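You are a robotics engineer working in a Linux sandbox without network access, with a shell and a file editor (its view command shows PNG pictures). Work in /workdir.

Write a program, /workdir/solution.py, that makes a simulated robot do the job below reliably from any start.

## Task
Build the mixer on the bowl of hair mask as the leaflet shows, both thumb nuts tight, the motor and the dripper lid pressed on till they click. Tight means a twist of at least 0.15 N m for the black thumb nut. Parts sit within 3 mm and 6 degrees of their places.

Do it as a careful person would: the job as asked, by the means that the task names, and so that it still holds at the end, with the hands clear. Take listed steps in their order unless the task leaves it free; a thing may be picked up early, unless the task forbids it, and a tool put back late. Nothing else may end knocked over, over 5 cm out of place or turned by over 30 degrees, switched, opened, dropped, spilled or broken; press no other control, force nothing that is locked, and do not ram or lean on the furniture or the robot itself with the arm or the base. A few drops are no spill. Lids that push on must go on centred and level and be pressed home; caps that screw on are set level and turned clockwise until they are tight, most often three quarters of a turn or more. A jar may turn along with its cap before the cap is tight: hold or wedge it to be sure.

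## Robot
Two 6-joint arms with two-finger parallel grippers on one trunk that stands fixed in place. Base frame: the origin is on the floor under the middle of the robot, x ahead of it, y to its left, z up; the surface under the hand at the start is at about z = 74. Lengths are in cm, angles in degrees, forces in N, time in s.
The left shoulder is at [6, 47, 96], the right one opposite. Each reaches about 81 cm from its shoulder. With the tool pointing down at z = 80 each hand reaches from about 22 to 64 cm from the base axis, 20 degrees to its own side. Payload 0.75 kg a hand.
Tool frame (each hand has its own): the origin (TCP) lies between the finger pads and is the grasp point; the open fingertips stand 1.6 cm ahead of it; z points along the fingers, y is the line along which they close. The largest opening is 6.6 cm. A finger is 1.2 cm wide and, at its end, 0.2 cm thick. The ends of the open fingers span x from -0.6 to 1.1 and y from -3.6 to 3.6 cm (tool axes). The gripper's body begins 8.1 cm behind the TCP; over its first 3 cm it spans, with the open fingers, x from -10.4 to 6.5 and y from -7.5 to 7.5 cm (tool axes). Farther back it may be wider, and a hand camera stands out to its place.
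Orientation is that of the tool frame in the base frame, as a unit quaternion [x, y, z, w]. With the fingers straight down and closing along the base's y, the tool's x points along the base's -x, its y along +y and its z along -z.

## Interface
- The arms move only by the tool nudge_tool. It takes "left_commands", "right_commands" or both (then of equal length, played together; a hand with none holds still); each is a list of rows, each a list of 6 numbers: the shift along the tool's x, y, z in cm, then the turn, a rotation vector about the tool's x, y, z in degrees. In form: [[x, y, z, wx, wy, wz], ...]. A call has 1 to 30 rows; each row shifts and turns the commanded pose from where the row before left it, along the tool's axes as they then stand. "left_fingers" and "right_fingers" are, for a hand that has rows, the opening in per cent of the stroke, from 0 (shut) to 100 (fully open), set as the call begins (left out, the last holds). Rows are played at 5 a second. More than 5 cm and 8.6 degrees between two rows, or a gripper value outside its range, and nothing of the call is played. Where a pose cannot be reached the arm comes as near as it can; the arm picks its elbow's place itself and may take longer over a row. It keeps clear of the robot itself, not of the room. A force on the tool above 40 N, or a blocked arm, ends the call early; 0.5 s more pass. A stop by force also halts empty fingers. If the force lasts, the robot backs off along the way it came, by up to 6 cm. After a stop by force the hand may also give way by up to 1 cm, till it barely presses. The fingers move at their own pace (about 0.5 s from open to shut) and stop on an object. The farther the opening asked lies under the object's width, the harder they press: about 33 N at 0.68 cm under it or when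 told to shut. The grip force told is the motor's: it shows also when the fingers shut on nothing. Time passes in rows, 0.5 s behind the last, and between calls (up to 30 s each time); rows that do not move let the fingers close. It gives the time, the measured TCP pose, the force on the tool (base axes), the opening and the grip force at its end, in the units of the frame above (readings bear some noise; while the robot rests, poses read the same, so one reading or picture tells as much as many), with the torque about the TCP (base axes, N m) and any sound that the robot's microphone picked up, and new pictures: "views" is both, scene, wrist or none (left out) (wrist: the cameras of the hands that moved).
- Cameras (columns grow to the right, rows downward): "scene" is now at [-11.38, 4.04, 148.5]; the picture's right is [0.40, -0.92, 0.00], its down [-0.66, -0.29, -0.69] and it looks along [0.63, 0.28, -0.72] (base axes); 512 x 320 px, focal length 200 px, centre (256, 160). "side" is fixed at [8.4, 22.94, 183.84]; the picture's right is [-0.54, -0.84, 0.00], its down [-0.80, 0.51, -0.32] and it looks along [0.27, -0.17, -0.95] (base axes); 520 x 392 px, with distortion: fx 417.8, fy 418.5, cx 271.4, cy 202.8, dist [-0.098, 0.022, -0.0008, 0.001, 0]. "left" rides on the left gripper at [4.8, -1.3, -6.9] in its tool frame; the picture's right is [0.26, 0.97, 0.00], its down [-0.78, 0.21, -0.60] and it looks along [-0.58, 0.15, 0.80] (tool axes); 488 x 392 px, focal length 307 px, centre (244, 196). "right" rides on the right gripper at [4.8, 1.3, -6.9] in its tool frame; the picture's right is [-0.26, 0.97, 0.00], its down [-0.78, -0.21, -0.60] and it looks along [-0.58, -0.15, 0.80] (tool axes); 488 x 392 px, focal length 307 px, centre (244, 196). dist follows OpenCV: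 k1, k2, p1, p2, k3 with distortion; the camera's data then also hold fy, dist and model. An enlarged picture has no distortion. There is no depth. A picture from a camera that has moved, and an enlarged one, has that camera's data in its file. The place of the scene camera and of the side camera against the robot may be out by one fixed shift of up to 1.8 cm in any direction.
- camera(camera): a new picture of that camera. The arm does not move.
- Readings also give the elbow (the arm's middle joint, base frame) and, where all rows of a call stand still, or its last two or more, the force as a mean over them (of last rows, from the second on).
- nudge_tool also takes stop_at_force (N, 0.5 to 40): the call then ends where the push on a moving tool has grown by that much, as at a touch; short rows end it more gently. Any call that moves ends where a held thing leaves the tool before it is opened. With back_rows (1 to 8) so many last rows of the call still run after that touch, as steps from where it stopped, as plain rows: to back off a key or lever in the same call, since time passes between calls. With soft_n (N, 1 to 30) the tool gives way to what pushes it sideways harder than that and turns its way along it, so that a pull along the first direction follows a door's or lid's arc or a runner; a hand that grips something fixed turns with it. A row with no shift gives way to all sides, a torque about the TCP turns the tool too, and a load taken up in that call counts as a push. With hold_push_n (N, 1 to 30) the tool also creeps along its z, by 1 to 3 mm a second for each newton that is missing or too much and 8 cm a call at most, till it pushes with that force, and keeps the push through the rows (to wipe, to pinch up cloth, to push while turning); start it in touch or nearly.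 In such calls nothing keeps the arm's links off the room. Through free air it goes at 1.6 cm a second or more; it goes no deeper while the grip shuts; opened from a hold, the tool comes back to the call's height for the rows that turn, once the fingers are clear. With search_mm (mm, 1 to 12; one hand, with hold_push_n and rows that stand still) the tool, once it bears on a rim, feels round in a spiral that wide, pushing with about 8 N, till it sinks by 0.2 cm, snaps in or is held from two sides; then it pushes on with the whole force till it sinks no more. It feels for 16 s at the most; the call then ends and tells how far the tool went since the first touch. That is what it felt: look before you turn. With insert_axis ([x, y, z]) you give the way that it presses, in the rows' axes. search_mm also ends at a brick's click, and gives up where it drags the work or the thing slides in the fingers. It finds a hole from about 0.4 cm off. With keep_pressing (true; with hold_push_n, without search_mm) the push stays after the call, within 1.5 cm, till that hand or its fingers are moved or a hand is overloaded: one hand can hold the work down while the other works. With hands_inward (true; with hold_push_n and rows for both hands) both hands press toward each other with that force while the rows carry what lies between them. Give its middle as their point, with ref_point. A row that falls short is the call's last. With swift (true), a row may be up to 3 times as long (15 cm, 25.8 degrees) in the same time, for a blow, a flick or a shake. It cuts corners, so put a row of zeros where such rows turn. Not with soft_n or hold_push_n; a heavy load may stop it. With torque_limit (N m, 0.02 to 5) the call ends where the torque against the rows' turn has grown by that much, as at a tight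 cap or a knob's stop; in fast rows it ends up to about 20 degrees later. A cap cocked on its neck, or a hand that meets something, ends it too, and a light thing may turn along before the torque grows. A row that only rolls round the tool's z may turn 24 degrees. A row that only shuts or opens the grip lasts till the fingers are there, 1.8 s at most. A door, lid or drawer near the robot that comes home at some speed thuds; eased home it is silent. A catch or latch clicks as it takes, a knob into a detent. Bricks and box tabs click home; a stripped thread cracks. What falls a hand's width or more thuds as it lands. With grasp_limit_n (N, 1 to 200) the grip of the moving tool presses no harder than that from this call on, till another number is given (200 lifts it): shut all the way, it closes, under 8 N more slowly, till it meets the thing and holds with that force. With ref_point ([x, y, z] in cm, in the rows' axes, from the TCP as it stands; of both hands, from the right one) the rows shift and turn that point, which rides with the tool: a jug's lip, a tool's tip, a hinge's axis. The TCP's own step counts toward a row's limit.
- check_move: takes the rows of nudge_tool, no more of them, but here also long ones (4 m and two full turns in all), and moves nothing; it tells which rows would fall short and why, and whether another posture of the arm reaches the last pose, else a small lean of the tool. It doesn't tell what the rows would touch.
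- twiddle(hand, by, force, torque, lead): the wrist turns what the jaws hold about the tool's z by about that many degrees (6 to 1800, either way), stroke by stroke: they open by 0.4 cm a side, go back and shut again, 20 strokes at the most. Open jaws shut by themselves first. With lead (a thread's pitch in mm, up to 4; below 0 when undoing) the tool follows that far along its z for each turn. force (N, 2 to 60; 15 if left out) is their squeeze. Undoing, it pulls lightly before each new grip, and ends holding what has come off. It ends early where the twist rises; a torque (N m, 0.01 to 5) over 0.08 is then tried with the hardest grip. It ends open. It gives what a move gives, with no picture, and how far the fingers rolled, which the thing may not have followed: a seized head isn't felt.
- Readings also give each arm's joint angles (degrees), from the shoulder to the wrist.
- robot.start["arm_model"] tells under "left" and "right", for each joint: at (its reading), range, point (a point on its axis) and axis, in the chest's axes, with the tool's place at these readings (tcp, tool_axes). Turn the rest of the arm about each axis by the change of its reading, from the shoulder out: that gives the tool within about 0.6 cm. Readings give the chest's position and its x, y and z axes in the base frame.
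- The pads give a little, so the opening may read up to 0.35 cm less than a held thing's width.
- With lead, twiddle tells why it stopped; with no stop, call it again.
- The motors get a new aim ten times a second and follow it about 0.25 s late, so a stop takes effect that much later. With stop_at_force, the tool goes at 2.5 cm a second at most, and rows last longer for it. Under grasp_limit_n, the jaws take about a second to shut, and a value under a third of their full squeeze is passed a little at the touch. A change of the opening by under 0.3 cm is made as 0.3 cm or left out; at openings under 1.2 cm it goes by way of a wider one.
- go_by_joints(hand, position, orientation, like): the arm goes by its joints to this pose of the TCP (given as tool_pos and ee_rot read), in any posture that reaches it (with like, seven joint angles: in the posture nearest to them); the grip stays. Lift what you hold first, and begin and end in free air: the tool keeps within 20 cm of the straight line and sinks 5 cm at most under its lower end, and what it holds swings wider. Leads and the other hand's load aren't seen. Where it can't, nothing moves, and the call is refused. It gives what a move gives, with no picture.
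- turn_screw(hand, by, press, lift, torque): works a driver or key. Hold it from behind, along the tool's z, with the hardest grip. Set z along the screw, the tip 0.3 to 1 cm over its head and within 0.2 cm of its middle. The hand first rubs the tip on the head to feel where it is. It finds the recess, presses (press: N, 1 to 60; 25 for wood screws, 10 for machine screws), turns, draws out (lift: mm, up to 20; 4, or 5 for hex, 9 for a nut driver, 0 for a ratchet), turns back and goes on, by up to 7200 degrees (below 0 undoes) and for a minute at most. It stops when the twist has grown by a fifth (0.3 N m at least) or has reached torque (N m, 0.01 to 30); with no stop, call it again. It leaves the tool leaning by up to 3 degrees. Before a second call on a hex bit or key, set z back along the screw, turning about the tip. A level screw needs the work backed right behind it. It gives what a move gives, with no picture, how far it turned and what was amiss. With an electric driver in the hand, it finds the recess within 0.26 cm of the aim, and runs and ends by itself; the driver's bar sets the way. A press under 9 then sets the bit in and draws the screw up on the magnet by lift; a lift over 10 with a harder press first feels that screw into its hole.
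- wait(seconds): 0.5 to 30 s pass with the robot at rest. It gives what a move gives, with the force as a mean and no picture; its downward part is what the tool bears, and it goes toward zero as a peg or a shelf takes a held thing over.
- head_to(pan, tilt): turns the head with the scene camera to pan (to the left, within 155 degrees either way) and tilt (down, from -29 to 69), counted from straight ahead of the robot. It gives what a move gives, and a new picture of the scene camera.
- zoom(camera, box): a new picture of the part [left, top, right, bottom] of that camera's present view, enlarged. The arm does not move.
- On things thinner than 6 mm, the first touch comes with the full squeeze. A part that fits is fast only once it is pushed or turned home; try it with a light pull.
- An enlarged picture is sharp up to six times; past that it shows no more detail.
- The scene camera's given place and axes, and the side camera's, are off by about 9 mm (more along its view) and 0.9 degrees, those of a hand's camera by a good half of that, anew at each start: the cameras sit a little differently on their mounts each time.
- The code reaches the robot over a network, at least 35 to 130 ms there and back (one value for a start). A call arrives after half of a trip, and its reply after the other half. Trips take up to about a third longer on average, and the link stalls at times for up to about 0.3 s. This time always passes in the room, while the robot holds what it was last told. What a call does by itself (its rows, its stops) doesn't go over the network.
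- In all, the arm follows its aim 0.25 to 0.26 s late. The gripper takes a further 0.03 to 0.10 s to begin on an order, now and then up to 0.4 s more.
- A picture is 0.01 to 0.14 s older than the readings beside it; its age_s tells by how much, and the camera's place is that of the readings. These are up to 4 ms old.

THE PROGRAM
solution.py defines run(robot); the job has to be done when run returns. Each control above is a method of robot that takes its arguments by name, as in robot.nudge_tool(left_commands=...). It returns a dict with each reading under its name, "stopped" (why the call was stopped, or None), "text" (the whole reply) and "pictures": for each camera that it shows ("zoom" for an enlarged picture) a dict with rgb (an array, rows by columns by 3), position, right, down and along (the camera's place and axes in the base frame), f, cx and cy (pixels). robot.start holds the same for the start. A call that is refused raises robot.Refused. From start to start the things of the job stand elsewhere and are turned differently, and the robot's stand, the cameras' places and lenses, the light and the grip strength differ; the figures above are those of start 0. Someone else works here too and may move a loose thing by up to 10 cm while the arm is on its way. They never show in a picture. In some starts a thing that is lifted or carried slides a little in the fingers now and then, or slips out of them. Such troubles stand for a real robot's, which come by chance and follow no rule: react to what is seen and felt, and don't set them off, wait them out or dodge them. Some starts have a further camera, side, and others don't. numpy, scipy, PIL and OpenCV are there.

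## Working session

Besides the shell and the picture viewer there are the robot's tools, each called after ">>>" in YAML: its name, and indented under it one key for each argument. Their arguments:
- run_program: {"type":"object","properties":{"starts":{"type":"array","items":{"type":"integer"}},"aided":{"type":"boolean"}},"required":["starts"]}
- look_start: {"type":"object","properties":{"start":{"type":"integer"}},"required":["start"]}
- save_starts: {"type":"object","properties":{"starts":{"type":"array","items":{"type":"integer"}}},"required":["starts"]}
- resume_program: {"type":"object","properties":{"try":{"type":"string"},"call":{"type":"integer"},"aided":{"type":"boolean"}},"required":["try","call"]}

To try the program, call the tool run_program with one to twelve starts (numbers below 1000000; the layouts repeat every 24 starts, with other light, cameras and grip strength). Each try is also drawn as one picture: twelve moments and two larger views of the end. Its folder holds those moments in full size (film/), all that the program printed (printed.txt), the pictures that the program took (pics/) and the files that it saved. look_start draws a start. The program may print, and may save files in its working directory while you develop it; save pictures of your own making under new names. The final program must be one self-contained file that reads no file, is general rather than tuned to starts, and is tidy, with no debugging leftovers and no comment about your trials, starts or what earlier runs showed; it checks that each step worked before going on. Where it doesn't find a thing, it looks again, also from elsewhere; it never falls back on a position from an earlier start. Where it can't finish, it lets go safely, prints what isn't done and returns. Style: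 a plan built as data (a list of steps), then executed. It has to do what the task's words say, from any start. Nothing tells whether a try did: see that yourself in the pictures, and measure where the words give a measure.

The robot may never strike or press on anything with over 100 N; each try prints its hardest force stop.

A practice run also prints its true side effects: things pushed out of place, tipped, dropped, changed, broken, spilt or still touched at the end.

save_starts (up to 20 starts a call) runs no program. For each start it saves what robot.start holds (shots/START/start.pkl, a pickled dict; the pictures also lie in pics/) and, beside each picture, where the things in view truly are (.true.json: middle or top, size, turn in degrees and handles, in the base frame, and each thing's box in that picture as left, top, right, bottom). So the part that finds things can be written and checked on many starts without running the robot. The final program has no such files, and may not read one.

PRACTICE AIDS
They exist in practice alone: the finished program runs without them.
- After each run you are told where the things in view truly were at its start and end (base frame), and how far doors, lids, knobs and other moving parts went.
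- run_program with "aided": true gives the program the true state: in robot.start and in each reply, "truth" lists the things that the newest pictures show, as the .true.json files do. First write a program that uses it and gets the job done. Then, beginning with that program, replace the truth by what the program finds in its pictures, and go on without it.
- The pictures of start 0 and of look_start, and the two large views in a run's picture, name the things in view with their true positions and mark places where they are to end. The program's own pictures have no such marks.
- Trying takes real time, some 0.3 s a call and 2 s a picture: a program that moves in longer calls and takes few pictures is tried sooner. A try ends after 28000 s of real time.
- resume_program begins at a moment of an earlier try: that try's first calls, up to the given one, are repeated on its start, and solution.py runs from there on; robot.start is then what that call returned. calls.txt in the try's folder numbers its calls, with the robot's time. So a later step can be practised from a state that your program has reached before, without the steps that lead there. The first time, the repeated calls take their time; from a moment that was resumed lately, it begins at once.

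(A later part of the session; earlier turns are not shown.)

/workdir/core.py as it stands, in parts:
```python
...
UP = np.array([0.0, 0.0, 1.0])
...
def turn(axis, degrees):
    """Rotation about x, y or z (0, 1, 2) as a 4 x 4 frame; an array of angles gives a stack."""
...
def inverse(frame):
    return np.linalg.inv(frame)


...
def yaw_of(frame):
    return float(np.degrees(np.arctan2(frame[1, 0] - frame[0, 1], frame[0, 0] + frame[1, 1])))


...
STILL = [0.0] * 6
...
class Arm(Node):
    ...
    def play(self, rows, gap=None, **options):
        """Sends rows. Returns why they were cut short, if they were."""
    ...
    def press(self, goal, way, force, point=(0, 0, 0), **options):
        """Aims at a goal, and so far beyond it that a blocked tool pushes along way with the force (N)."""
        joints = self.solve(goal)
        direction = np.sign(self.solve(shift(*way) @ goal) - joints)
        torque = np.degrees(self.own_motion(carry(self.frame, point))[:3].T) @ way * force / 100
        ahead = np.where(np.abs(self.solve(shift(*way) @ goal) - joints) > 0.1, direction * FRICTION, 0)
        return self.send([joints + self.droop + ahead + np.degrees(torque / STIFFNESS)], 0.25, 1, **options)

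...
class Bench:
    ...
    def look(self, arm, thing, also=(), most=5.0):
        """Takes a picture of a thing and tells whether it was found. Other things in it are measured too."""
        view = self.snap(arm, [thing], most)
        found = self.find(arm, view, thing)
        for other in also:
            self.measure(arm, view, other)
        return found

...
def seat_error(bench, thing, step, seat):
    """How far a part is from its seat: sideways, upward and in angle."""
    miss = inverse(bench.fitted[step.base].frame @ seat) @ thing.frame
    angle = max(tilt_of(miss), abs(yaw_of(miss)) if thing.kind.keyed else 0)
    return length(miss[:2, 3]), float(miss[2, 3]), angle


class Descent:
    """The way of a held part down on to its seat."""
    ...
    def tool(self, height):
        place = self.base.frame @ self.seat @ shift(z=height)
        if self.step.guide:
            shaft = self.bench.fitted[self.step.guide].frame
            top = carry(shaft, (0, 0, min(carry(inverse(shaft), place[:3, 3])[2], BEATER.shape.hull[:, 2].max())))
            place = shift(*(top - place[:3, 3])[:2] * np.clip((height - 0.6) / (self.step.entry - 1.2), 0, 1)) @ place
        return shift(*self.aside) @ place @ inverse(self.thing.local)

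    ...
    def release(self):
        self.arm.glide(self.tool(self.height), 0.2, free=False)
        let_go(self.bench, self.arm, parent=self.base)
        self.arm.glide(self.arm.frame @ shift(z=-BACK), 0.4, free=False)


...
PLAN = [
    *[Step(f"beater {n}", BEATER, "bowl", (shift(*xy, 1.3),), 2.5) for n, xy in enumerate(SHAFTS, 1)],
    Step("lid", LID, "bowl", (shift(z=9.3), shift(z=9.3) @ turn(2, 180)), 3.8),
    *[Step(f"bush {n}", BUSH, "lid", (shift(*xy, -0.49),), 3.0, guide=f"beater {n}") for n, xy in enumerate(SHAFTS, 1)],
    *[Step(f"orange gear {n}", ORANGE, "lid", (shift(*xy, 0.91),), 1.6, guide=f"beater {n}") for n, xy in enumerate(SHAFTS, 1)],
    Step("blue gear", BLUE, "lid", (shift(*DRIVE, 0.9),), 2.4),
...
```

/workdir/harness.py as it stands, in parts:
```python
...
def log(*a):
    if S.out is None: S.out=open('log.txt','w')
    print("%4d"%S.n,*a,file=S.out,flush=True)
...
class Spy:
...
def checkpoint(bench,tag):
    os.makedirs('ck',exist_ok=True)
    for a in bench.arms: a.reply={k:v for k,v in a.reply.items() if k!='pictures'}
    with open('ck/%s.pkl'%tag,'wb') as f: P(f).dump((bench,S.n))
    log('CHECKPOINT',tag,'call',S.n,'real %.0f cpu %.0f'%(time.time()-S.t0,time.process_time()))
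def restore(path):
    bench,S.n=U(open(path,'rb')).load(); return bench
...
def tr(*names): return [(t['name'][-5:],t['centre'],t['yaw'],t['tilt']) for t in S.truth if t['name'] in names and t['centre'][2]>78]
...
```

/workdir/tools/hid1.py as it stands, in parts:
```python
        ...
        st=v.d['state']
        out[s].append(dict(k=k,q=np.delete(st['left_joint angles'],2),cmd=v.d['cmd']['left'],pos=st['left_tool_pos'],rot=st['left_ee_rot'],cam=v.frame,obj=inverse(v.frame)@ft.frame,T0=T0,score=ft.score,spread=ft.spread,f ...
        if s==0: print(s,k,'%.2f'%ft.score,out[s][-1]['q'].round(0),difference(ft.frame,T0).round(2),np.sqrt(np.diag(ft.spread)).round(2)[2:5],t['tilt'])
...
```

```bash
cd /workdir; cat src/i_ways.py src/j_hands.py
```

```text
# ---------------------------------------------------------------- ways to bring a part to its seat

BACK = 3.5          # how far the open hand stands back from a part before and after it holds it
LIFT = 3.0
PASS_COST = 5.0
STAGE_COST = 6.0


def reach_costs(bench, arm, thing, holds, widths, frame, rise):
    """What it costs to take or leave a part at a frame with each of the holds; infinite where it can't be done."""
    tools = frame @ inverse(holds)
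    postures = arm.solve(np.array([tools, shift(z=rise) @ tools, tools @ shift(z=-BACK)]))
    cost = np.where(np.abs(postures - postures[0]).max((0, -1)) < 40, strain(postures).max(0), np.inf)
    bodies = bench.bodies(thing)
    for width in np.unique(widths):
        open_hand, places = hand_balls(opening(width)), np.argwhere(np.isfinite(cost) & (widths == width)[:, None])
        for first in range(0, len(places), 150):
            some = tuple(places[first:first + 150].T)
            room = room_for(spread_balls(tools[some], open_hand), bodies)
            for moved in (tools[some] @ shift(z=-BACK / 2), tools[some] @ shift(z=-BACK), shift(z=rise / 2) @ tools[some]):
                free = room > 0.1
                room[free] = np.minimum(room[free], room_for(spread_balls(moved[free], open_hand), bodies))
            cost[some] += pinch_cost(room)
    return cost


def cheapest(costs):
    return np.unravel_index(np.argmin(costs), np.shape(costs))


def free_spots(bench, thing, count=4):
    """Level places within both arms' reach where a part can stand upright for a while."""
    shape, spots = thing.kind.shape, []
    known = np.vstack([carry(frame, body.hull)[:, :2] for body, frame in bench.boards + [bench.bowl.body]])
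    planes = ConvexHull(known).equations
    foot = np.c_[shape.hull[:, :2] * (1 + 0.6 / shape.half[0]), np.zeros(len(shape.hull))][::1 + len(shape.hull) // 60]
    others = [body for body in bench.bodies(thing) if body is not TABLE and not any(body is board for board in bench.boards)]
    for x, y, yaw in product(np.arange(24, 58, 1.5), np.arange(-20, 21, 1.5), range(0, 360, 45) if thing.kind.keyed else (0,)):
        far = max(length(arm.foot[:2, 3] - (x, y)) for arm in bench.arms)
        frame = shift(x, y, BOARD_Z - 0.1) @ turn(2, yaw) @ shift(*-shape.centre[:2])
        rim = carry(frame, foot)
        if far < 68 and (planes @ (x, y, 1)).max() < -0.5 * shape.half[0]:
            on = [board.distance(carry(inverse(place), rim)) < 0 for board, place in bench.boards]
            if any(part.all() for part in on) or not np.any(on):
                frame[2, 3] = BOARD_Z if np.any(on) else TABLE_Z
                room = room_for(spread_balls(frame, filling_of(thing.kind)), others, 4.0)
                if room > 1.0:
                    spots.append((far - 1.5 * room, frame))
    chosen = []
    for _, frame in sorted(spots, key=lambda spot: spot[0]):
        if all(length(difference(frame, other) * (1, 1, 1, 0, 0, 0.04)) > 4 for other in chosen):
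            chosen.append(frame)
    return chosen[:count]


class Ways:
    """For each arm and grip, the cost of the rest of a part's way: straight to its seat, by the other hand, or by a stop on the bench."""

    def __init__(self, bench, thing, step):
        self.bench, self.thing, self.step, self.grips = bench, thing, step, grips_of(thing.kind)
        self.rest = {arm: self.seat_costs(arm, self.grips.holds, self.grips.width).min((0, 2)) for arm in bench.arms}
        self.spots = None

    def costs_at(self, arm, frame, holds=None):
        widths = self.grips.width if holds is None else np.array([arm.width])
        return reach_costs(self.bench, arm, self.thing, self.grips.holds if holds is None else holds, widths, frame, LIFT)

    def seat_costs(self, arm, holds, widths):
        base, slant = self.bench.fitted[self.step.base].frame, np.degrees(np.arccos(np.clip(-holds[:, :1, 2, 2], -1, 1)))
        usable = slant[:, 0] < self.step.slant
        costs = np.full((len(self.step.seats),) + holds.shape[:2], np.inf)
        for cost, seat in zip(costs, self.step.seats):
            if usable.any():
                cost[usable] = reach_costs(self.bench, arm, self.thing, holds[usable], widths[usable], base @ seat, self.step.entry + 2)
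        return costs + 2 * (slant / max(self.step.slant, 30)) ** 2

    def widen(self):
        """Takes in the ways that need more than one grip."""
        if self.spots is None:
            arms, passes = self.bench.arms, passes_of(self.thing.kind)
            frames = free_spots(self.bench, self.thing) if self.thing.kind.stands else []
            stops = [{arm: self.costs_at(arm, frame).min(1) for arm in arms} for frame in frames]
            for _ in range(3):
                onward = [STAGE_COST + min((stop[arm] + self.grips.cost + self.rest[arm]).min() for arm in arms) for stop in stops]
                for arm in arms:
                    passed = PASS_COST + (passes + self.grips.cost + self.rest[arm.mate]).min(1)
                    self.rest[arm] = np.min([self.rest[arm], passed, *[stop[arm] + rest for stop, rest in zip(stops, onward)]], 0)
            self.spots = list(zip(frames, onward))

    def first_grip(self):
        """The arm, the hold and the width with which to take the part from where it is."""
        taking = [self.costs_at(arm, self.thing.frame) + self.grips.cost[:, None] for arm in self.bench.arms]
        for _ in range(2):
            costs = np.array([cost + self.rest[arm][:, None] for cost, arm in zip(taking, self.bench.arms)])
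            if costs.min() > PASS_COST + 3:
                self.widen()
        if np.isinf(costs.min()):
            raise Mishap(f"no way to take the {self.thing.kind.name}")
        side, grip, spin = cheapest(costs)
        return self.bench.arms[side], self.grips.holds[grip, spin], self.grips.width[grip]

    def next_move(self, arm):
        """What the arm that holds the part does next: ("fit", seat), ("stage", frame) or ("pass", holds and widths)."""
        spins = SPINS[:1] if self.thing.kind.keyed else SPINS
        holds = (self.thing.local @ spins)[None]
        costs = self.seat_costs(arm, holds, np.array([arm.width]))[:, 0]
        seat, spin = cheapest(costs)
        moves = [(costs.min(), "fit", self.step.seats[seat] @ spins[spin].T)]
        if costs.min() > PASS_COST + 3:
            self.widen()
            for frame, onward in self.spots:
                costs = self.costs_at(arm, frame, holds)[0]
                moves.append((costs.min() + onward, "stage", frame @ spins[costs.argmin()].T))
            if not self.thing.kind.keyed:
                costs = pinch_cost(room_to_pass(self.grips, self.thing.local, arm.width, 2))
                costs += (self.grips.cost + self.rest[arm.mate])[:, None]
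                best = [np.unravel_index(k, costs.shape) for k in np.argsort(costs, None)[:8] if np.isfinite(costs.flat[k])]
                moves.append((costs.min() + PASS_COST, "pass", [(self.grips.holds[k, 2 * s], self.grips.width[k]) for k, s in best]))
        cost, *move = min(moves, key=lambda option: option[0])
        if np.isinf(cost):
            raise Mishap(f"no way to bring the {self.thing.kind.name} to its place")
        return move


# ---------------------------------------------------------------- taking, passing and setting down

PARKED = {"left": (-20, -15, 100, 0, 85, 0), "right": (-5, -15, 100, 0, 85, 0)}
MEETING_POINTS = ((32, -6, 102), (36, -12, 100), (28, 0, 106), (36, -4, 110))


class Lost(Mishap):
    """A thing is not where it was thought to be."""


def park(bench, arm):
    goal = np.array(PARKED[arm.side], float)
    goal[5] = np.clip(arm.joints[5], -90, 90)
    if np.abs(arm.joints - goal)[:3].max() > 5:
        bench.travel(arm, goal)


def unspun(thing, like):
    """The thing's frame, turned about its own axis to lie like another frame, unless its turn matters."""
    return thing.frame if thing.kind.keyed else thing.frame @ turn(2, yaw_of(inverse(thing.frame) @ like))


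def close_on(bench, arm, thing, width):
    """Shuts the fingers on a thing, which rides with the hand from then on."""
    arm.fingers(0)
    if not width - 0.55 < arm.gap < width + 0.3:
        arm.fingers(opening(width))
        arm.glide(arm.frame @ shift(z=-BACK))
        thing.loosen(0.5, 8)
        raise Mishap(f"the fingers did not get the {thing.kind.name}")
    local = inverse(arm.frame) @ thing.frame
    handle = carry(local, (*thing.kind.handle, 0))
    between = handle + local[:3, 2] * ((PAD - handle) @ local[:3, 2])
    local = shift(0, -between[1]) @ local
    thing.attach(arm, local, np.zeros((6, 6)))
    arm.load, arm.width, arm.grasp = thing, width, arm.gap
    thing.stir(0.12, 3.0)


def check_load(bench, arm):
    """Makes sure that the hand still has its part, and finds how it lies there."""
    thing = arm.load
    if arm.gap < 0.2:
        let_go(bench, arm, STROKE)
        raise Lost(thing)
    if not bench.look(arm, thing):
        raise Mishap(f"the {thing.kind.name} can't be made out in the hand")


def let_go(bench, arm, gap=None, parent=None):
    """Opens the fingers; the thing stays where it is."""
    thing, frame = arm.load, arm.load.frame
    arm.fingers(opening(arm.width) if gap is None else gap)
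    arm.load = None
    thing.attach(parent, frame if parent is None else inverse(parent.frame) @ frame, doubt(0.15, 3.0))


def inspect(bench, arm, thing, views=2):
    """Looks at a thing and its neighbours from above, and then again from another side."""
    options = bench.vantages(arm, thing.centre, 15 + thing.kind.shape.radius)
    near = [t for t in bench.things if t is not thing and length(t.centre - thing.centre) < t.kind.shape.radius + 7]
    sights = unit((arm.tool_at(options) @ arm.lens)[:, :3, 3] - thing.centre)
    cost, seen = np.linspace(0, 1, len(options)), 0
    for _ in range(min(views + 2, len(options))):
        best = cost.argmin()
        bench.travel(arm, options[best], STROKE)
        seen += bool(bench.look(arm, thing, near, 4.0 if seen else 2.0))
        if seen == views:
            return
        cost += 3 * np.maximum(1 - np.linalg.norm(sights - sights[best], axis=1) / 0.6, 0)
        cost += np.abs(options - options[best]).max(1) / 150
    if not seen:
        raise Lost(thing)


def pick(bench, arm, thing, hold, width):
    planned = thing.frame

    def goal(back=0.0):
        return unspun(thing, planned) @ inverse(hold) @ shift(z=-back)

    bench.travel(arm, arm.solve(goal(BACK)), opening(width))
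    if not bench.look(arm, thing):
        raise Lost(thing)
    if bench.clearance(arm, arm.solve(goal()[None]), without=[thing])[0] < 0:
        raise Mishap(f"the {thing.kind.name} lies otherwise than it seemed")
    arm.glide(goal(1.8))
    arm.settle(goal(1.5), within=0.08)
    arm.glide(goal(), 0.3, free=False)
    close_on(bench, arm, thing, width)
    arm.glide(shift(z=LIFT) @ arm.frame, 0.4, free=False)
    check_load(bench, arm)


def stage(bench, arm, frame):
    """Sets the held part down."""
    thing = arm.load
    bench.travel(arm, arm.solve(shift(z=LIFT) @ frame @ inverse(thing.local)))
    check_load(bench, arm)
    tool = frame @ inverse(thing.local)
    arm.settle(shift(z=0.7) @ tool, within=0.1)
    arm.glide(shift(z=-0.15) @ tool, 0.2, free=False)
    let_go(bench, arm)
    thing.attach(None, frame, doubt((0.3, 0.3, 0.05), (1.0, 1.0, 5.0)))
    arm.glide(arm.frame @ shift(z=-BACK), free=False)


def meeting(bench, giver, options):
    """Postures in which the two hands can meet, for the first of the taker's holds that allows it."""
    taker, thing = giver.mate, giver.load
    turns = np.array([turn(2, heading) @ turn(1, 180 - tilt) @ turn(2, roll) for tilt in (15, 40, 65, 90, 115)
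                      for heading in giver.mirror * np.arange(30, 151, 30) for roll in range(0, 360, 30)])
    tools = np.concatenate([shift(*(point - carry(frame @ thing.local, thing.kind.shape.centre))) @ frame[None]
                            for point in MEETING_POINTS for frame in turns])
    for hold, width in options:
        others = tools @ thing.local @ inverse(hold)
        mine, theirs = giver.solve(np.array([tools, tools @ shift(z=-5)])), taker.solve(np.array([others, others @ shift(z=-5)]))
        facing = np.maximum(0.5 - taker.mirror * others[:, 1, 2], 0) + np.maximum(0.5 - giver.mirror * tools[:, 1, 2], 0)
        cost = strain(mine).max(0) + strain(theirs).max(0) + 3 * facing
        cost += (np.abs(mine[0] - mine[1]).max(1) / 25) ** 2 + (np.abs(theirs[0] - theirs[1]).max(1) / 25) ** 2
        for k in np.argsort(cost)[:30]:
            balls = np.vstack([spread_balls(tools[k], hand_balls(STROKE)), spread_balls(others[k] @ shift(z=-5), hand_balls(STROKE))])
            if cost[k] < 4 and room_for(balls, bench.bodies(), 3.0) > 2.5:
                return mine[0, k], hold, width
    raise Mishap(f"the hands find no way to pass the {thing.kind.name}")


def hand_over(bench, giver, options):
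    taker, thing = giver.mate, giver.load
    joints, hold, width = meeting(bench, giver, options)
    bench.travel(giver, joints)
    planned = thing.frame

    def goal(back=0.0):
        return unspun(thing, planned) @ inverse(hold) @ shift(z=-back)

    bench.travel(taker, taker.solve(goal(5)), min(width + LEEWAY + 0.2, STROKE))
    check_load(bench, giver)
    for back in (2.5, 1.2):
        bench.look(taker, thing)
        taker.glide(goal(back))
    taker.settle(goal(1.2), within=0.06)
    taker.glide(goal(), 0.3, free=False)
    close_on(bench, taker, thing, width)
    giver.load = None
    giver.fingers(min(giver.width + LEEWAY + 0.2, STROKE))
    giver.glide(giver.frame @ shift(z=-5), 0.3, free=False)
    check_load(bench, taker)
    park(bench, giver)
```

```bash
cd /workdir; cat src/k_fit.py src/m_job.py; cat harness.py exp0.py solution.py tools/lg.sh tools/build.py
```

```text
# ---------------------------------------------------------------- fitting a part

PROBES = np.vstack([np.zeros((1, 2)), ring(0.12, 4, 45), ring(0.22, 8), ring(0.34, 8, 22)])
STEP_DOWN = 0.45
BLOCKED = 0.25
THREAD = 0.72       # how far above its seat a nut takes the thread
PITCH = 0.1
NUT_DEPTH = TIP + 0.85
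SWING = 156.0       # how far the hand rolls to either side in a stroke
TIGHT = 0.25        # readings of the twist, which hold some friction too
WELL_TIGHT = 0.36


def seat_error(bench, thing, step, seat):
    """How far a part is from its seat: sideways, upward and in angle."""
    miss = inverse(bench.fitted[step.base].frame @ seat) @ thing.frame
    angle = max(tilt_of(miss), abs(yaw_of(miss)) if thing.kind.keyed else 0)
    return length(miss[:2, 3]), float(miss[2, 3]), angle


class Descent:
    """The way of a held part down on to its seat."""

    def __init__(self, bench, arm, step, seat):
        self.bench, self.arm, self.step, self.seat = bench, arm, step, seat
        self.thing, self.base = arm.load, bench.fitted[step.base]
        self.aside = np.zeros(2)

    def tool(self, height):
        place = self.base.frame @ self.seat @ shift(z=height)
        if self.step.guide:
            shaft = self.bench.fitted[self.step.guide].frame
            top = carry(shaft, (0, 0, min(carry(inverse(shaft), place[:3, 3])[2], BEATER.shape.hull[:, 2].max())))
            place = shift(*(top - place[:3, 3])[:2] * np.clip((height - 0.6) / (self.step.entry - 1.2), 0, 1)) @ place
        return shift(*self.aside) @ place @ inverse(self.thing.local)

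    @property
    def height(self):
        return seat_error(self.bench, self.thing, self.step, self.seat)[1]

    def hover(self, height, within=0.04):
        self.arm.glide(self.tool(height))
        self.arm.settle(self.tool(height), self.thing.local[:3, 3], within)

    def line_up(self):
        bench, arm = self.bench, self.arm
        self.hover(self.step.entry + 2.0, 0.1)
        check_load(bench, arm)
        if bench.look(arm, self.base, [t for t in bench.fitted.values() if t is not self.base]) is False:
            raise Lost(self.base.root)
        self.hover(self.step.entry + 0.3)

    def sink(self, height):
        """Goes down to a height, and tells whether the part got there."""
        self.arm.glide(self.tool(height), 0.15, free=False)
        return self.height < height + BLOCKED

    def feel_down(self, end=0.0):
        """Lowers the part step by step. Where it is held up, lifts it a little and tries again a hair to the side."""
        probes, aim = iter(PROBES[1:]), self.height
        while self.height > end + 0.15:
            aim = max(min(aim, self.height) - STEP_DOWN, end - 0.2)
            if not self.sink(aim) and self.height > end + 0.15:
                stuck = self.height
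                self.arm.glide(self.tool(stuck + 0.3), 0.3, free=False)
                self.aside = next(probes, None)
                if self.aside is None:
                    self.aside = np.zeros(2)
                    raise Mishap(f"the {self.thing.kind.name} does not go on")
                self.arm.settle(self.tool(stuck + 0.2), self.thing.local[:3, 3], 0.04, 2)
                aim = stuck

    def release(self):
        self.arm.glide(self.tool(self.height), 0.2, free=False)
        let_go(self.bench, self.arm, parent=self.base)
        self.arm.glide(self.arm.frame @ shift(z=-BACK), 0.4, free=False)


def lay(descent):
    descent.line_up()
    descent.feel_down()
    descent.sink(-0.25)
    descent.release()


def tighten(arm):
    """Bears down and turns on in small steps while the twist grows. Gives the greatest twist."""
    twists = [0.0]
    while arm.rolled < SWING + 10 and twists[-1] < WELL_TIGHT and (len(twists) < 6 or max(twists[-4:]) > max(twists[:-4]) + 0.04):
        arm.play([[0, 0, float(np.clip((11 - arm.push) / 35, -0.1, 0.2)), 0, 0, 0], [0, 0, 0, 0, 0, 3], STILL, STILL])
        twists.append(arm.twist)
    arm.aim = arm.joints
    return max(twists)


def screw(descent):
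    """Runs a nut down its stud stroke by stroke, and turns it tight."""
    bench, arm, nut = descent.bench, descent.arm, descent.thing
    descent.seat = descent.seat @ turn(2, SWING + arm.rolled)
    arm.roll(-SWING - arm.rolled)
    descent.line_up()
    descent.hover(descent.step.entry)
    height, twist, tool = THREAD, 0.0, descent.tool(THREAD)
    regrip = shift(z=NUT_DEPTH - nut.local[2, 3]) @ descent.tool(0)
    nut.attach(descent.base, descent.seat, doubt((0.1, 0.1, 0.4), 2.0))
    arm.load = None
    for _ in range(12):
        arm.press(tool, -UP, 7, PAD)
        while twist < TIGHT and arm.rolled < SWING - 5:
            if arm.roll(SWING - arm.rolled, 24 if height > 0.3 else 7, torque_limit=0.1):
                twist = tighten(arm)
        height = max(height - PITCH * 2 * SWING / 360, 0)
        tool = shift(z=height) @ regrip
        arm.follow([np.r_[arm.solve(tool)[:5], arm.joints[5]]], 0.3, 2, False, gap=3.6)
        if twist >= TIGHT:
            break
        arm.roll(-SWING - arm.rolled)
        arm.settle(tool, PAD, 0.08, 2)
        arm.fingers(0)
        if abs(arm.gap - arm.grasp) > 0.3:
            break
    arm.fingers(3.6)
    arm.glide(arm.frame @ shift(z=-BACK), 0.4, free=False)
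    if twist < TIGHT:
        raise Mishap("the thumb nut does not get tight")


def fit(bench, arm, step, seat):
    thing, descent = arm.load, Descent(bench, arm, step, seat)
    bench.travel(arm, arm.solve(descent.tool(step.entry + 2)))
    step.finish(descent)
    bench.look(arm, descent.base)
    bench.look(arm, thing)
# ---------------------------------------------------------------- the job


@dataclass
class Step:
    name: str
    kind: Kind
    base: str             # the fitted part that carries it
    seats: tuple          # its frame in that part's; either one where there are two
    entry: float          # how far above its seat it first may touch
    finish: object = lay
    slant: float = 110    # the greatest angle between the hand and the part's axis
    guide: str = ""       # the shaft that it slides down on


PLAN = [
    *[Step(f"beater {n}", BEATER, "bowl", (shift(*xy, 1.3),), 2.5) for n, xy in enumerate(SHAFTS, 1)],
    Step("lid", LID, "bowl", (shift(z=9.3), shift(z=9.3) @ turn(2, 180)), 3.8),
    *[Step(f"bush {n}", BUSH, "lid", (shift(*xy, -0.49),), 3.0, guide=f"beater {n}") for n, xy in enumerate(SHAFTS, 1)],
    *[Step(f"orange gear {n}", ORANGE, "lid", (shift(*xy, 0.91),), 1.6, guide=f"beater {n}") for n, xy in enumerate(SHAFTS, 1)],
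    Step("blue gear", BLUE, "lid", (shift(*DRIVE, 0.9),), 2.4),
    Step("cover", COVER, "lid", (shift(),), 4.2),
    *[Step(f"thumb nut {n}", NUT, "lid", (shift(*xy, 3.26),), 0.9, screw, 5) for n, xy in enumerate(STUDS, 1)],
    Step("motor", MOTOR, "cover", (shift(*DRIVE, 3.26),), 1.6, slant=50),
    Step("dripper", DRIPPER, "lid", (shift(*SPOUT, -1.2),), 1.2),
    Step("dripper lid", CAP, "dripper", (shift(z=5.7),), 0.5, slant=50),
    Step("drip pin", PIN, "dripper lid", (shift(z=1.5 - 5.52),), 5.6),
]


def bring(bench, thing, step):
    """Takes a part from where it lies to the hand that can fit it. Gives that arm and the seat."""
    ways = Ways(bench, thing, step)
    for _ in range(8):
        arm = next((arm for arm in bench.arms if arm.load), None)
        if arm is None:
            arm = ways.first_grip()[0]
            park(bench, arm.mate)
            inspect(bench, arm, thing)
            arm, hold, width = ways.first_grip()
            park(bench, arm.mate)
            pick(bench, arm, thing, hold, width)
        move, target = ways.next_move(arm)
        if move == "fit":
            return arm, target
        {"stage": stage, "pass": hand_over}[move](bench, arm, target)
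    raise Mishap(f"the {thing.kind.name} does not get to its place")


def perform(bench, step):
    thing = min((t for t in bench.things if t.kind is step.kind and t not in bench.fitted.values()), key=lambda t: length(t.centre - bench.bowl.centre))
    base = bench.fitted[step.base]
    inspect(bench, bench.left, base, 1)
    arm, seat = bring(bench, thing, step)
    fit(bench, arm, step, seat)
    bench.fitted[step.name] = thing
    if step.kind is LID and seat[0, 0] < 0:
        bench.fitted["beater 1"], bench.fitted["beater 2"] = bench.fitted["beater 2"], bench.fitted["beater 1"]
    return thing, seat
"""Development wrappers: logging, overlays, checkpoints."""
import sys,os,time,pickle,io,json,glob
sys.path.insert(0,'/workdir')
import core
from core import *
np.set_printoptions(precision=2,suppress=True,linewidth=200)
KINDS={k.name:k for k in vars(core).values() if isinstance(k,Kind)}
TRUE={'mixer bowl':BOWL,'bowl lid':LID,'wire beater':BEATER,'grey bush':BUSH,'orange gear':ORANGE,'blue gear':BLUE,'gear cover':COVER,'black thumb nut':NUT,'cordless motor':MOTOR,'oil dripper':DRIPPER,'dripper lid':CAP,'red drip pin':PIN}
class S: n=0; robot=None; out=None; truth=[]; pic=0; save="runs" in os.getcwd(); t0=time.time()
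def log(*a):
    if S.out is None: S.out=open('log.txt','w')
    print("%4d"%S.n,*a,file=S.out,flush=True)
S.seen={}
def watch(truth):
    for t in truth:
        if t['name'] in ('cordless motor','mixer bowl','oil dripper','dripper lid','red drip pin','gear cover','bowl lid','blue gear'):
            o=S.seen.get(t['name'])
            if o is None or length(np.subtract(o['centre'],t['centre']))>0.25 or abs(wrap(o['yaw']-t['yaw']))>4:
                if o is not None and o['centre'][2]<79 and t['centre'][2]<79: log('  moved',t['name'],o['centre'],o['yaw'],'->',t['centre'],t['yaw'])
                S.seen[t['name']]=t
class Spy:
    def __init__(s,robot): s.r=robot; s.start=robot.start; s.Refused=robot.Refused; S.robot=s
    def __getattr__(s,name):
        def f(**k):
            S.n+=1
            try: r=getattr(s.r,name)(**k)
            except s.Refused as e: log('REFUSED',name,str(e)[:200]); raise
            if r.get('truth'): S.truth=r['truth']; watch(r['truth'])
            extra=[l for l in r['text'].split('\n') if l and not l.startswith(('left_','right_','left joints','right joints','time_s','chest','head pan','zoom','scene','picture'))]
            if r['stopped'] or (extra and name not in('zoom',)): log('   !',name,r['stopped'] or '',[e[:220] for e in extra if e!=r['stopped']])
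            return r
        return f
def overlay(view,shape,frames,name):
    out=[view.outline(shape,T,500)[1] for T in frames]; px=np.vstack(out)
    if not len(px): return
    lo,hi=np.maximum(px.min(0)-25,0).astype(int),np.minimum(px.max(0)+25,view.size).astype(int)
    k=400/max(hi-lo); im=cv2.resize(view.rgb[lo[1]:hi[1],lo[0]:hi[0]],None,fx=k,fy=k,interpolation=cv2.INTER_CUBIC)
    im=(255*(im/255.)**0.75).astype(np.uint8)
    for P,c in zip(out,[(255,0,255),(0,255,255)]):
        for p in P[::1 if c[0] else 3]:
            x,y=(p-lo+0.5)*k-0.5; cv2.circle(im,(int(x*8),int(y*8)),7,c,-1,cv2.LINE_AA,3)
    os.makedirs('m',exist_ok=True); cv2.imwrite('m/%04d_%s.jpg'%(S.n,name.replace(' ','')),im[::-1,::-1,::-1])
def true_of(thing):
    c=[t for t in S.truth if TRUE.get(t['name']) is thing.kind]
    return min(c,key=lambda t:length(thing.centre-t['centre'])) if c else None
def wrap_(owner,name,after=None,before=None):
    old=getattr(owner,name)
    def new(*a,**k):
        if before: before(*a,**k)
        r=old(*a,**k)
        if after: after(r,*a,**k)
        return r
    setattr(owner,name,new)
def on_match(fit,bench,view,kind,frame,unsure):
    d=difference(fit.frame,frame,kind.shape.centre)
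    S.last='%s score %.2f seen %d step %s chi %.0f'%(kind.name,fit.score,fit.seen,d,d@np.linalg.solve(unsure,d))
    if kind.name=='fingers': log('  m',S.last)
    elif S.save: overlay(view,kind.shape,[fit.frame,frame],kind.name)
def on_measure(r,bench,arm,view,thing):
    if r is None: log('  m',thing.kind.name,'hidden'); return
    t=true_of(thing)
    log('  m' if r else '  m FAIL',arm.side[0],S.last,*(['true',thing.centre-t['centre'],'tilt %.1f/%d'%(tilt_of(thing.frame),t['tilt'])] if t else []))
wrap_(Bench,'match',on_match); wrap_(Bench,'measure',on_measure)
wrap_(Bench,'route',lambda r,b,arm,goal,gap=None: log(' travel',arm.side,goal.round(),'short %.1f'%r[1]))
wrap_(Arm,'settle',lambda r,arm,goal,point=(0,0,0),*a,**k: log('  settle',difference(arm.frame,goal,point)))
wrap_(Arm,'fingers',lambda r,arm,gap,**k: log('  fingers',arm.side,gap,'->',arm.gap,arm.reply[arm.side+'_grip_force']))
wrap_(core.Descent,'sink',lambda r,d,h: log('  sink to %.2f at %.2f'%(h,d.height),'aside',d.aside,'off',difference(d.arm.frame,d.tool(d.height),d.thing.local[:3,3]),'F',d.arm.reply[d.arm.side+'_force'],'gap',d.arm.gap))
def pitch(hold): return round(float(np.degrees(np.arctan2(-hold[0,2],-hold[2,2]))))
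wrap_(core,'pick',before=lambda b,arm,thing,hold,width: log('PICK',arm.side,thing.kind.name,'pitch',pitch(hold),'w',width,'at',thing.centre))
wrap_(core,'stage',before=lambda b,arm,frame: log('STAGE',arm.side,frame[:3,3]))
wrap_(core,'hand_over',before=lambda b,arm,o: log('PASS',arm.side,[pitch(h) for h,w in o]))
wrap_(core,'fit',before=lambda b,arm,step,seat: log('FIT',arm.side,step.name,'pitch',pitch(arm.load.local)))
class P(pickle.Pickler):
    def persistent_id(s,o):
        if isinstance(o,Kind): return o.name
        if isinstance(o,Spy): return 'robot'
class U(pickle.Unpickler):
    def persistent_load(s,i): return S.robot if i=='robot' else KINDS[i]
def checkpoint(bench,tag):
    os.makedirs('ck',exist_ok=True)
    for a in bench.arms: a.reply={k:v for k,v in a.reply.items() if k!='pictures'}
    with open('ck/%s.pkl'%tag,'wb') as f: P(f).dump((bench,S.n))
    log('CHECKPOINT',tag,'call',S.n,'real %.0f cpu %.0f'%(time.time()-S.t0,time.process_time()))
def restore(path):
    bench,S.n=U(open(path,'rb')).load(); return bench
def true_things(start):
    T={}
    for f in glob.glob('/workdir/shots/%d/pics/*.true.json'%start):
        for t in json.load(open(f))['things']: T[(t['name'],tuple(t['centre']))]=t
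    return list(T.values())
def _before_follow(arm,path,*a,**k): S.f0=(arm.joints.copy(),arm.aim.copy(),arm.droop.copy())
def _after_follow(r,arm,path,pace=1.0,rest=1,free=True,**k):
    with open('servo.jsonl','a') as f: f.write(json.dumps(dict(n=S.n,side=arm.side,q0=S.f0[0].tolist(),a0=S.f0[1].tolist(),droop=S.f0[2].tolist(),path=np.array(path).tolist(),aim=arm.aim.tolist(),q=arm.joints.tolist(),free=free,pace=pace,rest=rest,load=arm.load.kind.name if arm.load else None,t=arm.reply['time_s'],stop=bool(r)))+'\n')
wrap_(Arm,'follow',_after_follow,_before_follow)
def rejoin(b,run,n):
    """Arms' state as it was after call n of a run."""
    S.n=n
    for a in b.arms: a.note(S.robot.start)
    for l in open('/workdir/runs/%s/servo.jsonl'%run):
        d=json.loads(l)
        if d['n']<=n:
            a=b.left if d['side']=='left' else b.right; a.aim=np.array(d['aim']); a.droop=np.array(d['droop'])
def tr(*names): return [(t['name'][-5:],t['centre'],t['yaw'],t['tilt']) for t in S.truth if t['name'] in names and t['centre'][2]>78]
wrap_(Arm,'roll',lambda r,arm,d,*a,**k: log('  roll %.0f at %.0f T %.2f F %.0f'%(d,arm.rolled,arm.twist,arm.push),*tr('bowl lid','black thumb nut')) if d>0 else 0)
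wrap_(Arm,'press',lambda r,arm,goal,way,force,*a,**k: log('  press',force,'F',arm.reply[arm.side+'_force'],'at',difference(arm.frame,goal)))
_t=core.tighten
def _tighten(arm):
    old=arm.play
    def play(*a,**k): r=old(*a,**k); log('   tighten at %.0f T %.2f F %.0f'%(arm.rolled,arm.twist,arm.push),*tr('bowl lid')); return r
    arm.play=play
    try: return _t(arm)
    finally: del arm.play
core.tighten=_tighten
from harness import *
def aided_bench(robot):
    b=Bench(robot); T={}
    def grab():
        for t in S.truth: T[(t['name'],tuple(np.round(np.array(t['centre'])/2)))]=t
    S.truth=robot.start['truth']; grab()
    for a in b.arms: park(b,a)
    robot.head_to(pan=15,tilt=50); grab()
    robot.zoom(camera='scene',box=[80,80,260,200]); grab(); robot.zoom(camera='scene',box=[230,100,410,220]); grab()
    for t in T.values():
        log(t['name'],t['centre'],t['yaw'],t['tilt'],t['size'])
        c=np.array(t['centre'])
        if t['name'] in TRUE:
            k=TRUE[t['name']]; R=turn(2,t['yaw'])
            if t['tilt']==90: R=turn(2,t['yaw']+90)@turn(1,90)
            flat=t['tilt']==0
            th=Thing(b.belief,k,shift(*c)@R@shift(*-k.shape.centre),doubt((.5,.5,.05) if flat else .5,(.3,.3,3) if flat else 12)); b.things.append(th)
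            if k is BOWL: b.fitted['bowl']=th
        elif t['name']=='parts board':
            w,h,_=t['size']; b.boards.append((Shape(box((-w/2,w/2),(-h/2,h/2),(TABLE_Z,BOARD_Z))),shift(c[0],c[1])@turn(2,t['yaw'])))
    b.fixtures.append((Shape(box((68,90),(-5,42),(74,101))),shift()))
    pin=[t for t in b.things if t.kind is PIN][0]
    b.fixtures.append((Shape(box((-1.1,1.1),(-1.1,1.1),(74.8,80.6))),shift(*pin.centre[:2])))
    return b
def find(b,k): return [t for t in b.things if t.kind is k][0]
import sys; sys.path.insert(0,'/workdir')
from exp0 import *
def probe(d):
    d.line_up()
    for h in np.arange(d.step.entry,-1.2,-0.2):
        d.sink(h)
        if d.height>h+0.75 or 'click' in d.arm.heard: break
    checkpoint(d.bench,d.step.name+' down')
    d.release()
def run(robot):
    robot=Spy(robot); b=restore('/workdir/runs/028_start0/ck/nut hover.pkl'); a=b.left; th=a.load
    fit(b,a,PLAN[9],b.dev[0]); b.fitted[PLAN[9].name]=th; checkpoint(b,'nut 1')
    perform(b,PLAN[10]); checkpoint(b,'nut 2')
    PLAN[11].finish=PLAN[13].finish=probe
    for step in PLAN[11:]:
        perform(b,step); checkpoint(b,step.name)
#!/bin/bash
# last run's log without routine lines
d=$(ls -d /workdir/runs/*${S:+_start$S} | tail -1); echo $d
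grep -v -e "m fingers" -e " hidden" -e "travel .*short -" ${X:+-e "$X"} $d/log.txt | cut -c1-${W:-175} | tail -n ${1:-60}
import glob,sys
def source(upto='z'):
    return ''.join(open(f).read() for f in sorted(glob.glob('/workdir/src/*.py')) if f.split('/')[-1][0]<=upto).rstrip()+'\n'
if __name__=='__main__':
    open('/workdir/core.py','w').write(source())
```

```bash
cd /workdir; ls runs/034_start0; tail -3 runs/034_start0/calls.txt; grep CHECK runs/034_start0/log.txt; ls start0/pics; nproc; free -g; df -h /workdir | tail -1; du -sh runs
```

```text
calls.txt
ck
film
film.png
log.txt
m
pics
printed.txt
servo.jsonl
solution.py
829 1300.3 s nudge_tool
830 1300.3 s zoom
831 1303.0 s nudge_tool
 536 CHECKPOINT nut 1 call 536 real 459 cpu 1
 641 CHECKPOINT nut 2 call 641 real 1015 cpu 6
 692 CHECKPOINT motor down call 692 real 1134 cpu 10
 697 CHECKPOINT motor call 697 real 1147 cpu 10
 756 CHECKPOINT dripper call 756 real 1258 cpu 13
 810 CHECKPOINT dripper lid down call 810 real 1389 cpu 17
 815 CHECKPOINT dripper lid call 815 real 1401 cpu 17
000_left.json
000_left.png
000_right.json
000_right.png
000_scene.json
000_scene.png
000_side.json
000_side.png
2
               total        used        free      shared  buff/cache   available
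Mem:               3           0           3           0           0           3
Swap:              0           0           0
/dev/vda        252G  2.3G   79G   3% /
845M	runs
```

View /workdir/start0/pics/000_scene.png

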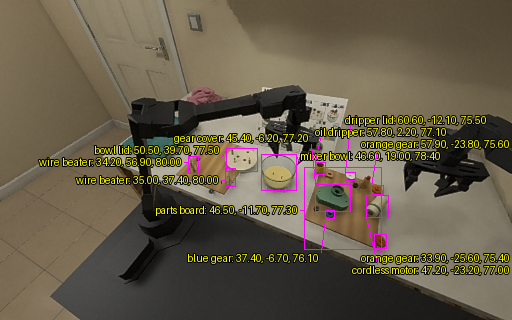

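```bash
cd /workdir; grep -n -A42 "FIT left motor" runs/034_start0/log.txt | grep -v -e "m fingers" -e hidden | cut -c1-190 | tail -32;  grep -n -A32 "FIT left dripper lid" runs/034_start0/log.txt | grep -v -e "m fingers" -e hidden | cut -c1-190 | tail -18
```

```text
188: 670 FIT left motor pitch 0
189- 670  travel left [35. 22. 80. -2. 79.  7.] short -0.2
190- 674   settle [ 0.06  0.02  0.01  0.1  -0.1  -0.03]
191- 675   m l motor score 0.62 seen 209 step [-0.    0.    0.   -0.03  0.04  0.  ] chi 0 true [-0.01  0.1   0.03] tilt 0.3/0
192- 676   m l cover score 0.53 seen 174 step [-0.03  0.03 -0.04 -0.26 -0.09 -0.07] chi 2 true [ 0.01  0.1  -0.06] tilt 0.3/0
196- 676   m l lid score 0.43 seen 51 step [ 0.   -0.01  0.02  0.14 -0.08 -0.  ] chi 1 true [0.01 0.06 0.02] tilt 0.2/0
202- 676   m l thumb nut score 0.64 seen 119 step [-0.08  0.01  0.17 -0.   -0.03  0.08] chi 2 true [0.01 0.04 0.01] tilt 0.6/0
204- 680   settle [ 0.05 -0.04 -0.07  0.   -0.05 -0.25]
205- 681   sink to 1.60 at 1.52 aside [0. 0.] off [-0.04 -0.07 -0.   -0.02 -0.16 -0.23] F [13.4, -8.4, 0.7] gap 4.33
206- 682   sink to 1.40 at 1.45 aside [0. 0.] off [ 0.02 -0.07  0.   -0.24 -0.11  0.13] F [-9.2, 6.5, -0.5] gap 4.33
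207- 683   sink to 1.20 at 1.15 aside [0. 0.] off [-0.    0.03 -0.    0.01 -0.05  0.14] F [-3.5, 2.1, -0.7] gap 4.33
208- 684   sink to 1.00 at 1.12 aside [0. 0.] off [-0.    0.05 -0.    0.01 -0.05  0.14] F [0.1, -0.9, 1.9] gap 4.33
209- 685   sink to 0.80 at 0.90 aside [0. 0.] off [ 0.01  0.03 -0.    0.04  0.06  0.15] F [0.3, -0.9, 3.0] gap 4.33
210- 686   sink to 0.60 at 0.64 aside [0. 0.] off [0.03 0.02 0.   0.04 0.06 0.16] F [-0.9, -0.3, 1.5] gap 4.33
211- 687   sink to 0.40 at 0.48 aside [0. 0.] off [ 0.08 -0.07  0.    0.01 -0.06 -0.06] F [0.8, 0.1, 1.7] gap 4.33
212- 688   sink to 0.20 at 0.27 aside [0. 0.] off [ 0.04 -0.08  0.   -0.12 -0.14 -0.04] F [1.7, -1.6, 2.2] gap 4.33
213- 689   sink to 0.00 at 0.19 aside [0. 0.] off [ 0.06 -0.07  0.   -0.26 -0.23 -0.04] F [4.2, -2.3, 6.7] gap 4.33
214- 690   sink to -0.20 at 0.19 aside [0. 0.] off [ 0.09 -0.06  0.   -0.06 -0.39  0.29] F [0.7, -0.8, 8.1] gap 4.33
215- 691   sink to -0.40 at 0.18 aside [0. 0.] off [ 0.08 -0.07  0.   -0.29 -0.34  0.3 ] F [2.4, -1.4, 9.9] gap 4.33
216- 692   sink to -0.60 at 0.17 aside [0. 0.] off [ 0.13 -0.1   0.   -0.45 -0.53  0.3 ] F [2.1, -2.3, 14.8] gap 4.33
217- 692 CHECKPOINT motor down call 692 real 1134 cpu 10
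218- 694   fingers left 5.4 -> 5.4 0.1
219- 696   m l cover score 0.56 seen 172 step [ 0.09 -0.05 -0.03 -0.13  0.21  0.06] chi 4 true [-0.01  0.06 -0.05] tilt 0.2/0
220- 697   m l motor score 0.65 seen 182 step [-0.04  0.02 -0.13  0.19  0.2   0.01] chi 1 true [-0.03  0.13  0.03] tilt 0.2/0
221- 697 CHECKPOINT motor call 697 real 1147 cpu 10
222- 697  travel left [ 19.  36.  55.  26. 103.  25.] short 0.2
223- 699   m l lid score 0.37 seen 176 step [ 0.01 -0.04 -0.01 -0.26 -0.12 -0.14] chi 2 true [0.08 0.   0.03] tilt 0.1/0
342- 797   settle [-0.09 -0.09 -0.02  0.15 -0.02 -0.09]
343- 798   m l dripper lid score 0.67 seen 295 step [-0.    0.    0.    0.03  0.06  0.  ] chi 0 true [ 0.04  0.03 -0.03] tilt 0.3/0
344- 799   m l dripper score 0.59 seen 96 step [ 0.   -0.02 -0.05  0.13  0.35 -0.07] chi 2 true [ 0.02  0.09 -0.06] tilt 0.1/0
358- 803   settle [ 0.05  0.06 -0.03  0.03 -0.05 -0.06]
359- 804   sink to 0.50 at 0.80 aside [0. 0.] off [ 0.05 -0.14  0.   -0.48 -0.1   0.2 ] F [4.4, -1.6, 3.4] gap 3.77
360- 805   sink to 0.30 at 0.44 aside [0. 0.] off [ 0.05 -0.06  0.   -0.2  -0.33 -0.04] F [-5.6, 3.4, -1.5] gap 3.77
361- 806   sink to 0.10 at 0.20 aside [0. 0.] off [-0.06 -0.01 -0.   -0.12 -0.12 -0.03] F [11.1, -8.2, 5.9] gap 3.77
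362- 807   sink to -0.10 at 0.33 aside [0. 0.] off [-0.   -0.09  0.   -0.27 -0.18 -0.04] F [-10.5, 7.2, -0.8] gap 3.77
363- 808   sink to -0.30 at 0.23 aside [0. 0.] off [ 0.03 -0.09  0.   -0.37 -0.14 -0.29] F [-16.2, 11.1, 1.0] gap 3.77
364- 809   sink to -0.50 at 0.20 aside [0. 0.] off [ 0.1  -0.12  0.   -0.5  -0.46  0.19] F [-2.9, 1.6, 8.2] gap 3.77
365- 810   sink to -0.70 at 0.20 aside [0. 0.] off [ 0.14 -0.15  0.   -0.47 -0.72 -0.17] F [5.0, -3.5, 10.5] gap 3.77
366- 810 CHECKPOINT dripper lid down call 810 real 1389 cpu 17
367- 812   fingers left 5.0 -> 5.0 0.1
368- 814   m l dripper score 0.42 seen 66 step [-0.03  0.    0.1  -0.44 -0.66  0.05] chi 11 true [ 0.1  -0.02 -0.03] tilt 0.6/0
369- 815   m l dripper lid score 0.69 seen 300 step [-0.09 -0.   -0.66  0.57  0.81  0.02] chi 13 true [-0.03  0.11  0.15] tilt 0.1/0
370- 815 CHECKPOINT dripper lid call 815 real 1401 cpu 17
371- 815  travel left [34. 39. 46. -1. 95.  7.] short -0.5
372- 817   m l dripper lid score 0.79 seen 307 step [ 0.06 -0.01 -0.15 -0.04 -0.   -0.05] chi 1 true [-0.03  0.12  0.13] tilt 0.1/0
```

```bash
cd /workdir; cat > solution.py <<'E'
import sys; sys.path.insert(0,'/workdir')
from exp0 import *
def run(robot):
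    robot=Spy(robot); b=restore('/workdir/runs/034_start0/ck/motor down.pkl'); a=b.left; th=a.load
    step=PLAN[11]; d=Descent(b,a,step,inverse(b.fitted['cover'].frame)@th.frame); 
    d.seat=step.seats[0]@turn(2,yaw_of(d.seat))
    for F in (10,14,18,22,26,30):
        a.press(d.tool(0.1),-UP,F,th.local[:3,3]); a.play([STILL]*2)
        log('h',d.height,'F',a.reply['left_force'],a.gap,repr(a.heard[-200:]))
        if 'click' in a.heard or d.height<0.05: break
    d.release()
    b.look(a,d.base); b.look(a,th); log(seat_error(b,th,step,d.seat),tr('cordless motor'))
    checkpoint(b,'motor')
E
python3 tools/build.py
```

```text
(no output)
```

>>> resume_program:
  try: "034_start0"
  call: 692
  aided: true

```text
start 0: the program ran to its end; ended at 1117 s after 17 calls; force stops 0; side effects: none; picture: runs/035_start0/film.png
truly, at the start (base frame, cm): mixer bowl middle [46.6, 19.0, 78.4], turned -99.0 degrees; wire beater middle [34.2, 56.9, 80.0], turned -25.0 degrees; orange gear middle [33.9, -25.6, 75.4], turned 122.0 degrees; wire beater middle [35.0, 37.4, 80.0], turned -135.0 degrees; grey bush middle [41.6, 59.8, 75.5], turned -95.0 degrees; orange gear middle [57.9, -23.8, 75.6], turned 105.0 degrees; bowl lid middle [50.5, 39.7, 77.5], turned 78.0 degrees; blue gear middle [37.4, -6.7, 76.1], turned 91.0 degrees; gear cover middle [45.4, -6.2, 77.2], turned -92.0 degrees; oil dripper middle [57.8, 2.2, 77.1], turned 139.0 degrees; red drip pin middle [57.3, -18.1, 78.7], turned -92.0 degrees; black thumb nut middle [55.7, -14.8, 75.8], turned -109.0 degrees; black thumb nut middle [37.0, -1.3, 75.8], turned -4.0 degrees; cordless motor middle [47.2, -23.2, 77.0], turned 74.0 degrees; dripper lid middle [60.6, -12.1, 75.5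], turned -97.0 degrees; parts board middle [46.5, -11.7, 77.3], turned -92.0 degrees
truly, at the end (base frame, cm): mixer bowl middle [46.7, 18.9, 78.4], turned -99.0 degrees; bowl lid middle [46.7, 18.8, 84.7], turned 73.0 degrees; blue gear middle [43.5, 21.0, 85.5], turned 125.0 degrees; gear cover middle [45.1, 19.2, 85.8], turned 73.0 degrees; oil dripper middle [57.8, 2.2, 77.1], turned 139.0 degrees; red drip pin middle [57.3, -18.1, 78.7], turned -92.0 degrees; black thumb nut middle [44.8, 13.6, 87.6], turned 51.0 degrees; black thumb nut middle [47.9, 24.2, 87.6], turned 156.0 degrees; cordless motor middle [43.5, 20.9, 91.5], turned 109.0 degrees; dripper lid middle [60.6, -12.1, 75.5], turned -97.0 degrees; leaflet middle [76.8, 19.3, 87.3], turned -83.0 degrees; parts board middle [44.6, 50.5, 75.4], turned -91.0 degrees; parts board middle [46.5, -11.7, 77.3], turned -92.0 degrees
```

```bash
cd /workdir; W=260 tools/lg.sh 30
```

```text
/workdir/runs/035_start0
 693   press 10 F [-4.7, 2.2, 10.6] at [ 0.05 -0.03  0.08 -0.31 -0.45 -0.11]
 694 h 0.15250743354836516 F [-3.3, 3.2, 10.8] 4.29 "ints allow a turn about the tool's z of: [180.0, -160.0]\nchest position: [-0.0, -0.02, 95.99]\nchest axes: [[1.0, 0.0, 0.0002], [0.0, 1.0, 0.0001], [-0.0002, -0.0001, 1.0]]\nhead pan, tilt: [15.1, 50.0]"
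 695   press 14 F [-2.1, 2.2, 15.2] at [ 0.01 -0.01  0.04 -0.2  -0.48 -0.  ]
 696 h 0.14150501616042277 F [-2.4, 2.9, 15.0] 4.29 "nts allow a turn about the tool's z of: [180.0, -160.0]\nchest position: [-0.01, -0.02, 95.99]\nchest axes: [[1.0, 0.0, 0.0002], [0.0, 1.0, 0.0001], [-0.0002, -0.0001, 1.0]]\nhead pan, tilt: [15.1, 50.0]"
 697   press 18 F [-5.3, 4.3, 20.0] at [ 0.   -0.01  0.04 -0.17 -0.36 -0.  ]
 698 h 0.1405365267367813 F [-5.5, 4.2, 18.9] 4.29 "nts allow a turn about the tool's z of: [180.0, -160.0]\nchest position: [-0.01, -0.02, 95.99]\nchest axes: [[1.0, 0.0, 0.0003], [0.0, 1.0, 0.0002], [-0.0003, -0.0002, 1.0]]\nhead pan, tilt: [15.1, 50.0]"
 699    ! nudge_tool  ['heard: snap']
 699   press 22 F [1.0, 0.8, 24.9] at [ 0.04  0.02 -0.05 -0.2  -0.48  0.03]
 700 h 0.051473699444613885 F [-2.8, 2.8, 22.0] 4.29 "nts allow a turn about the tool's z of: [180.0, -160.0]\nchest position: [-0.01, -0.03, 95.99]\nchest axes: [[1.0, 0.0, 0.0002], [0.0, 1.0, 0.0002], [-0.0002, -0.0002, 1.0]]\nhead pan, tilt: [15.1, 50.0]"
 701   press 26 F [-0.6, 0.5, 26.6] at [ 0.03  0.03 -0.05 -0.17 -0.37  0.03]
 702 h 0.05149520801091967 F [-0.6, 0.9, 27.2] 4.29 "nts allow a turn about the tool's z of: [180.0, -160.0]\nchest position: [-0.01, -0.03, 95.99]\nchest axes: [[1.0, 0.0, 0.0003], [0.0, 1.0, 0.0003], [-0.0003, -0.0003, 1.0]]\nhead pan, tilt: [15.1, 50.0]"
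 703   press 30 F [-5.2, 3.4, 31.3] at [ 0.03  0.04 -0.05 -0.14 -0.26 -0.  ]
 704 h 0.05150060596483286 F [-4.0, 3.3, 30.8] 4.29 "nts allow a turn about the tool's z of: [180.0, -160.0]\nchest position: [-0.02, -0.03, 95.99]\nchest axes: [[1.0, 0.0, 0.0004], [0.0, 1.0, 0.0003], [-0.0004, -0.0003, 1.0]]\nhead pan, tilt: [15.1, 50.0]"
 706   fingers left 5.4 -> 5.4 0.1
 708   m l cover score 0.53 seen 168 step [ 0.06 -0.05 -0.04 -0.14  0.14  0.19] chi 2 true [ 0.05  0.06 -0.06] tilt 0.3/0
 709   m l motor score 0.62 seen 183 step [-0.02 -0.    0.03  0.02 -0.03  0.01] chi 0 true [0.05 0.11 0.08] tilt 0.3/0
 709 (0.0027739634990862697, 0.08143373009322374, 0.09688114539734836) [('motor', [43.5, 20.9, 91.5], 109.0, 0)]
 709 CHECKPOINT motor call 709 real 1195 cpu 1
```

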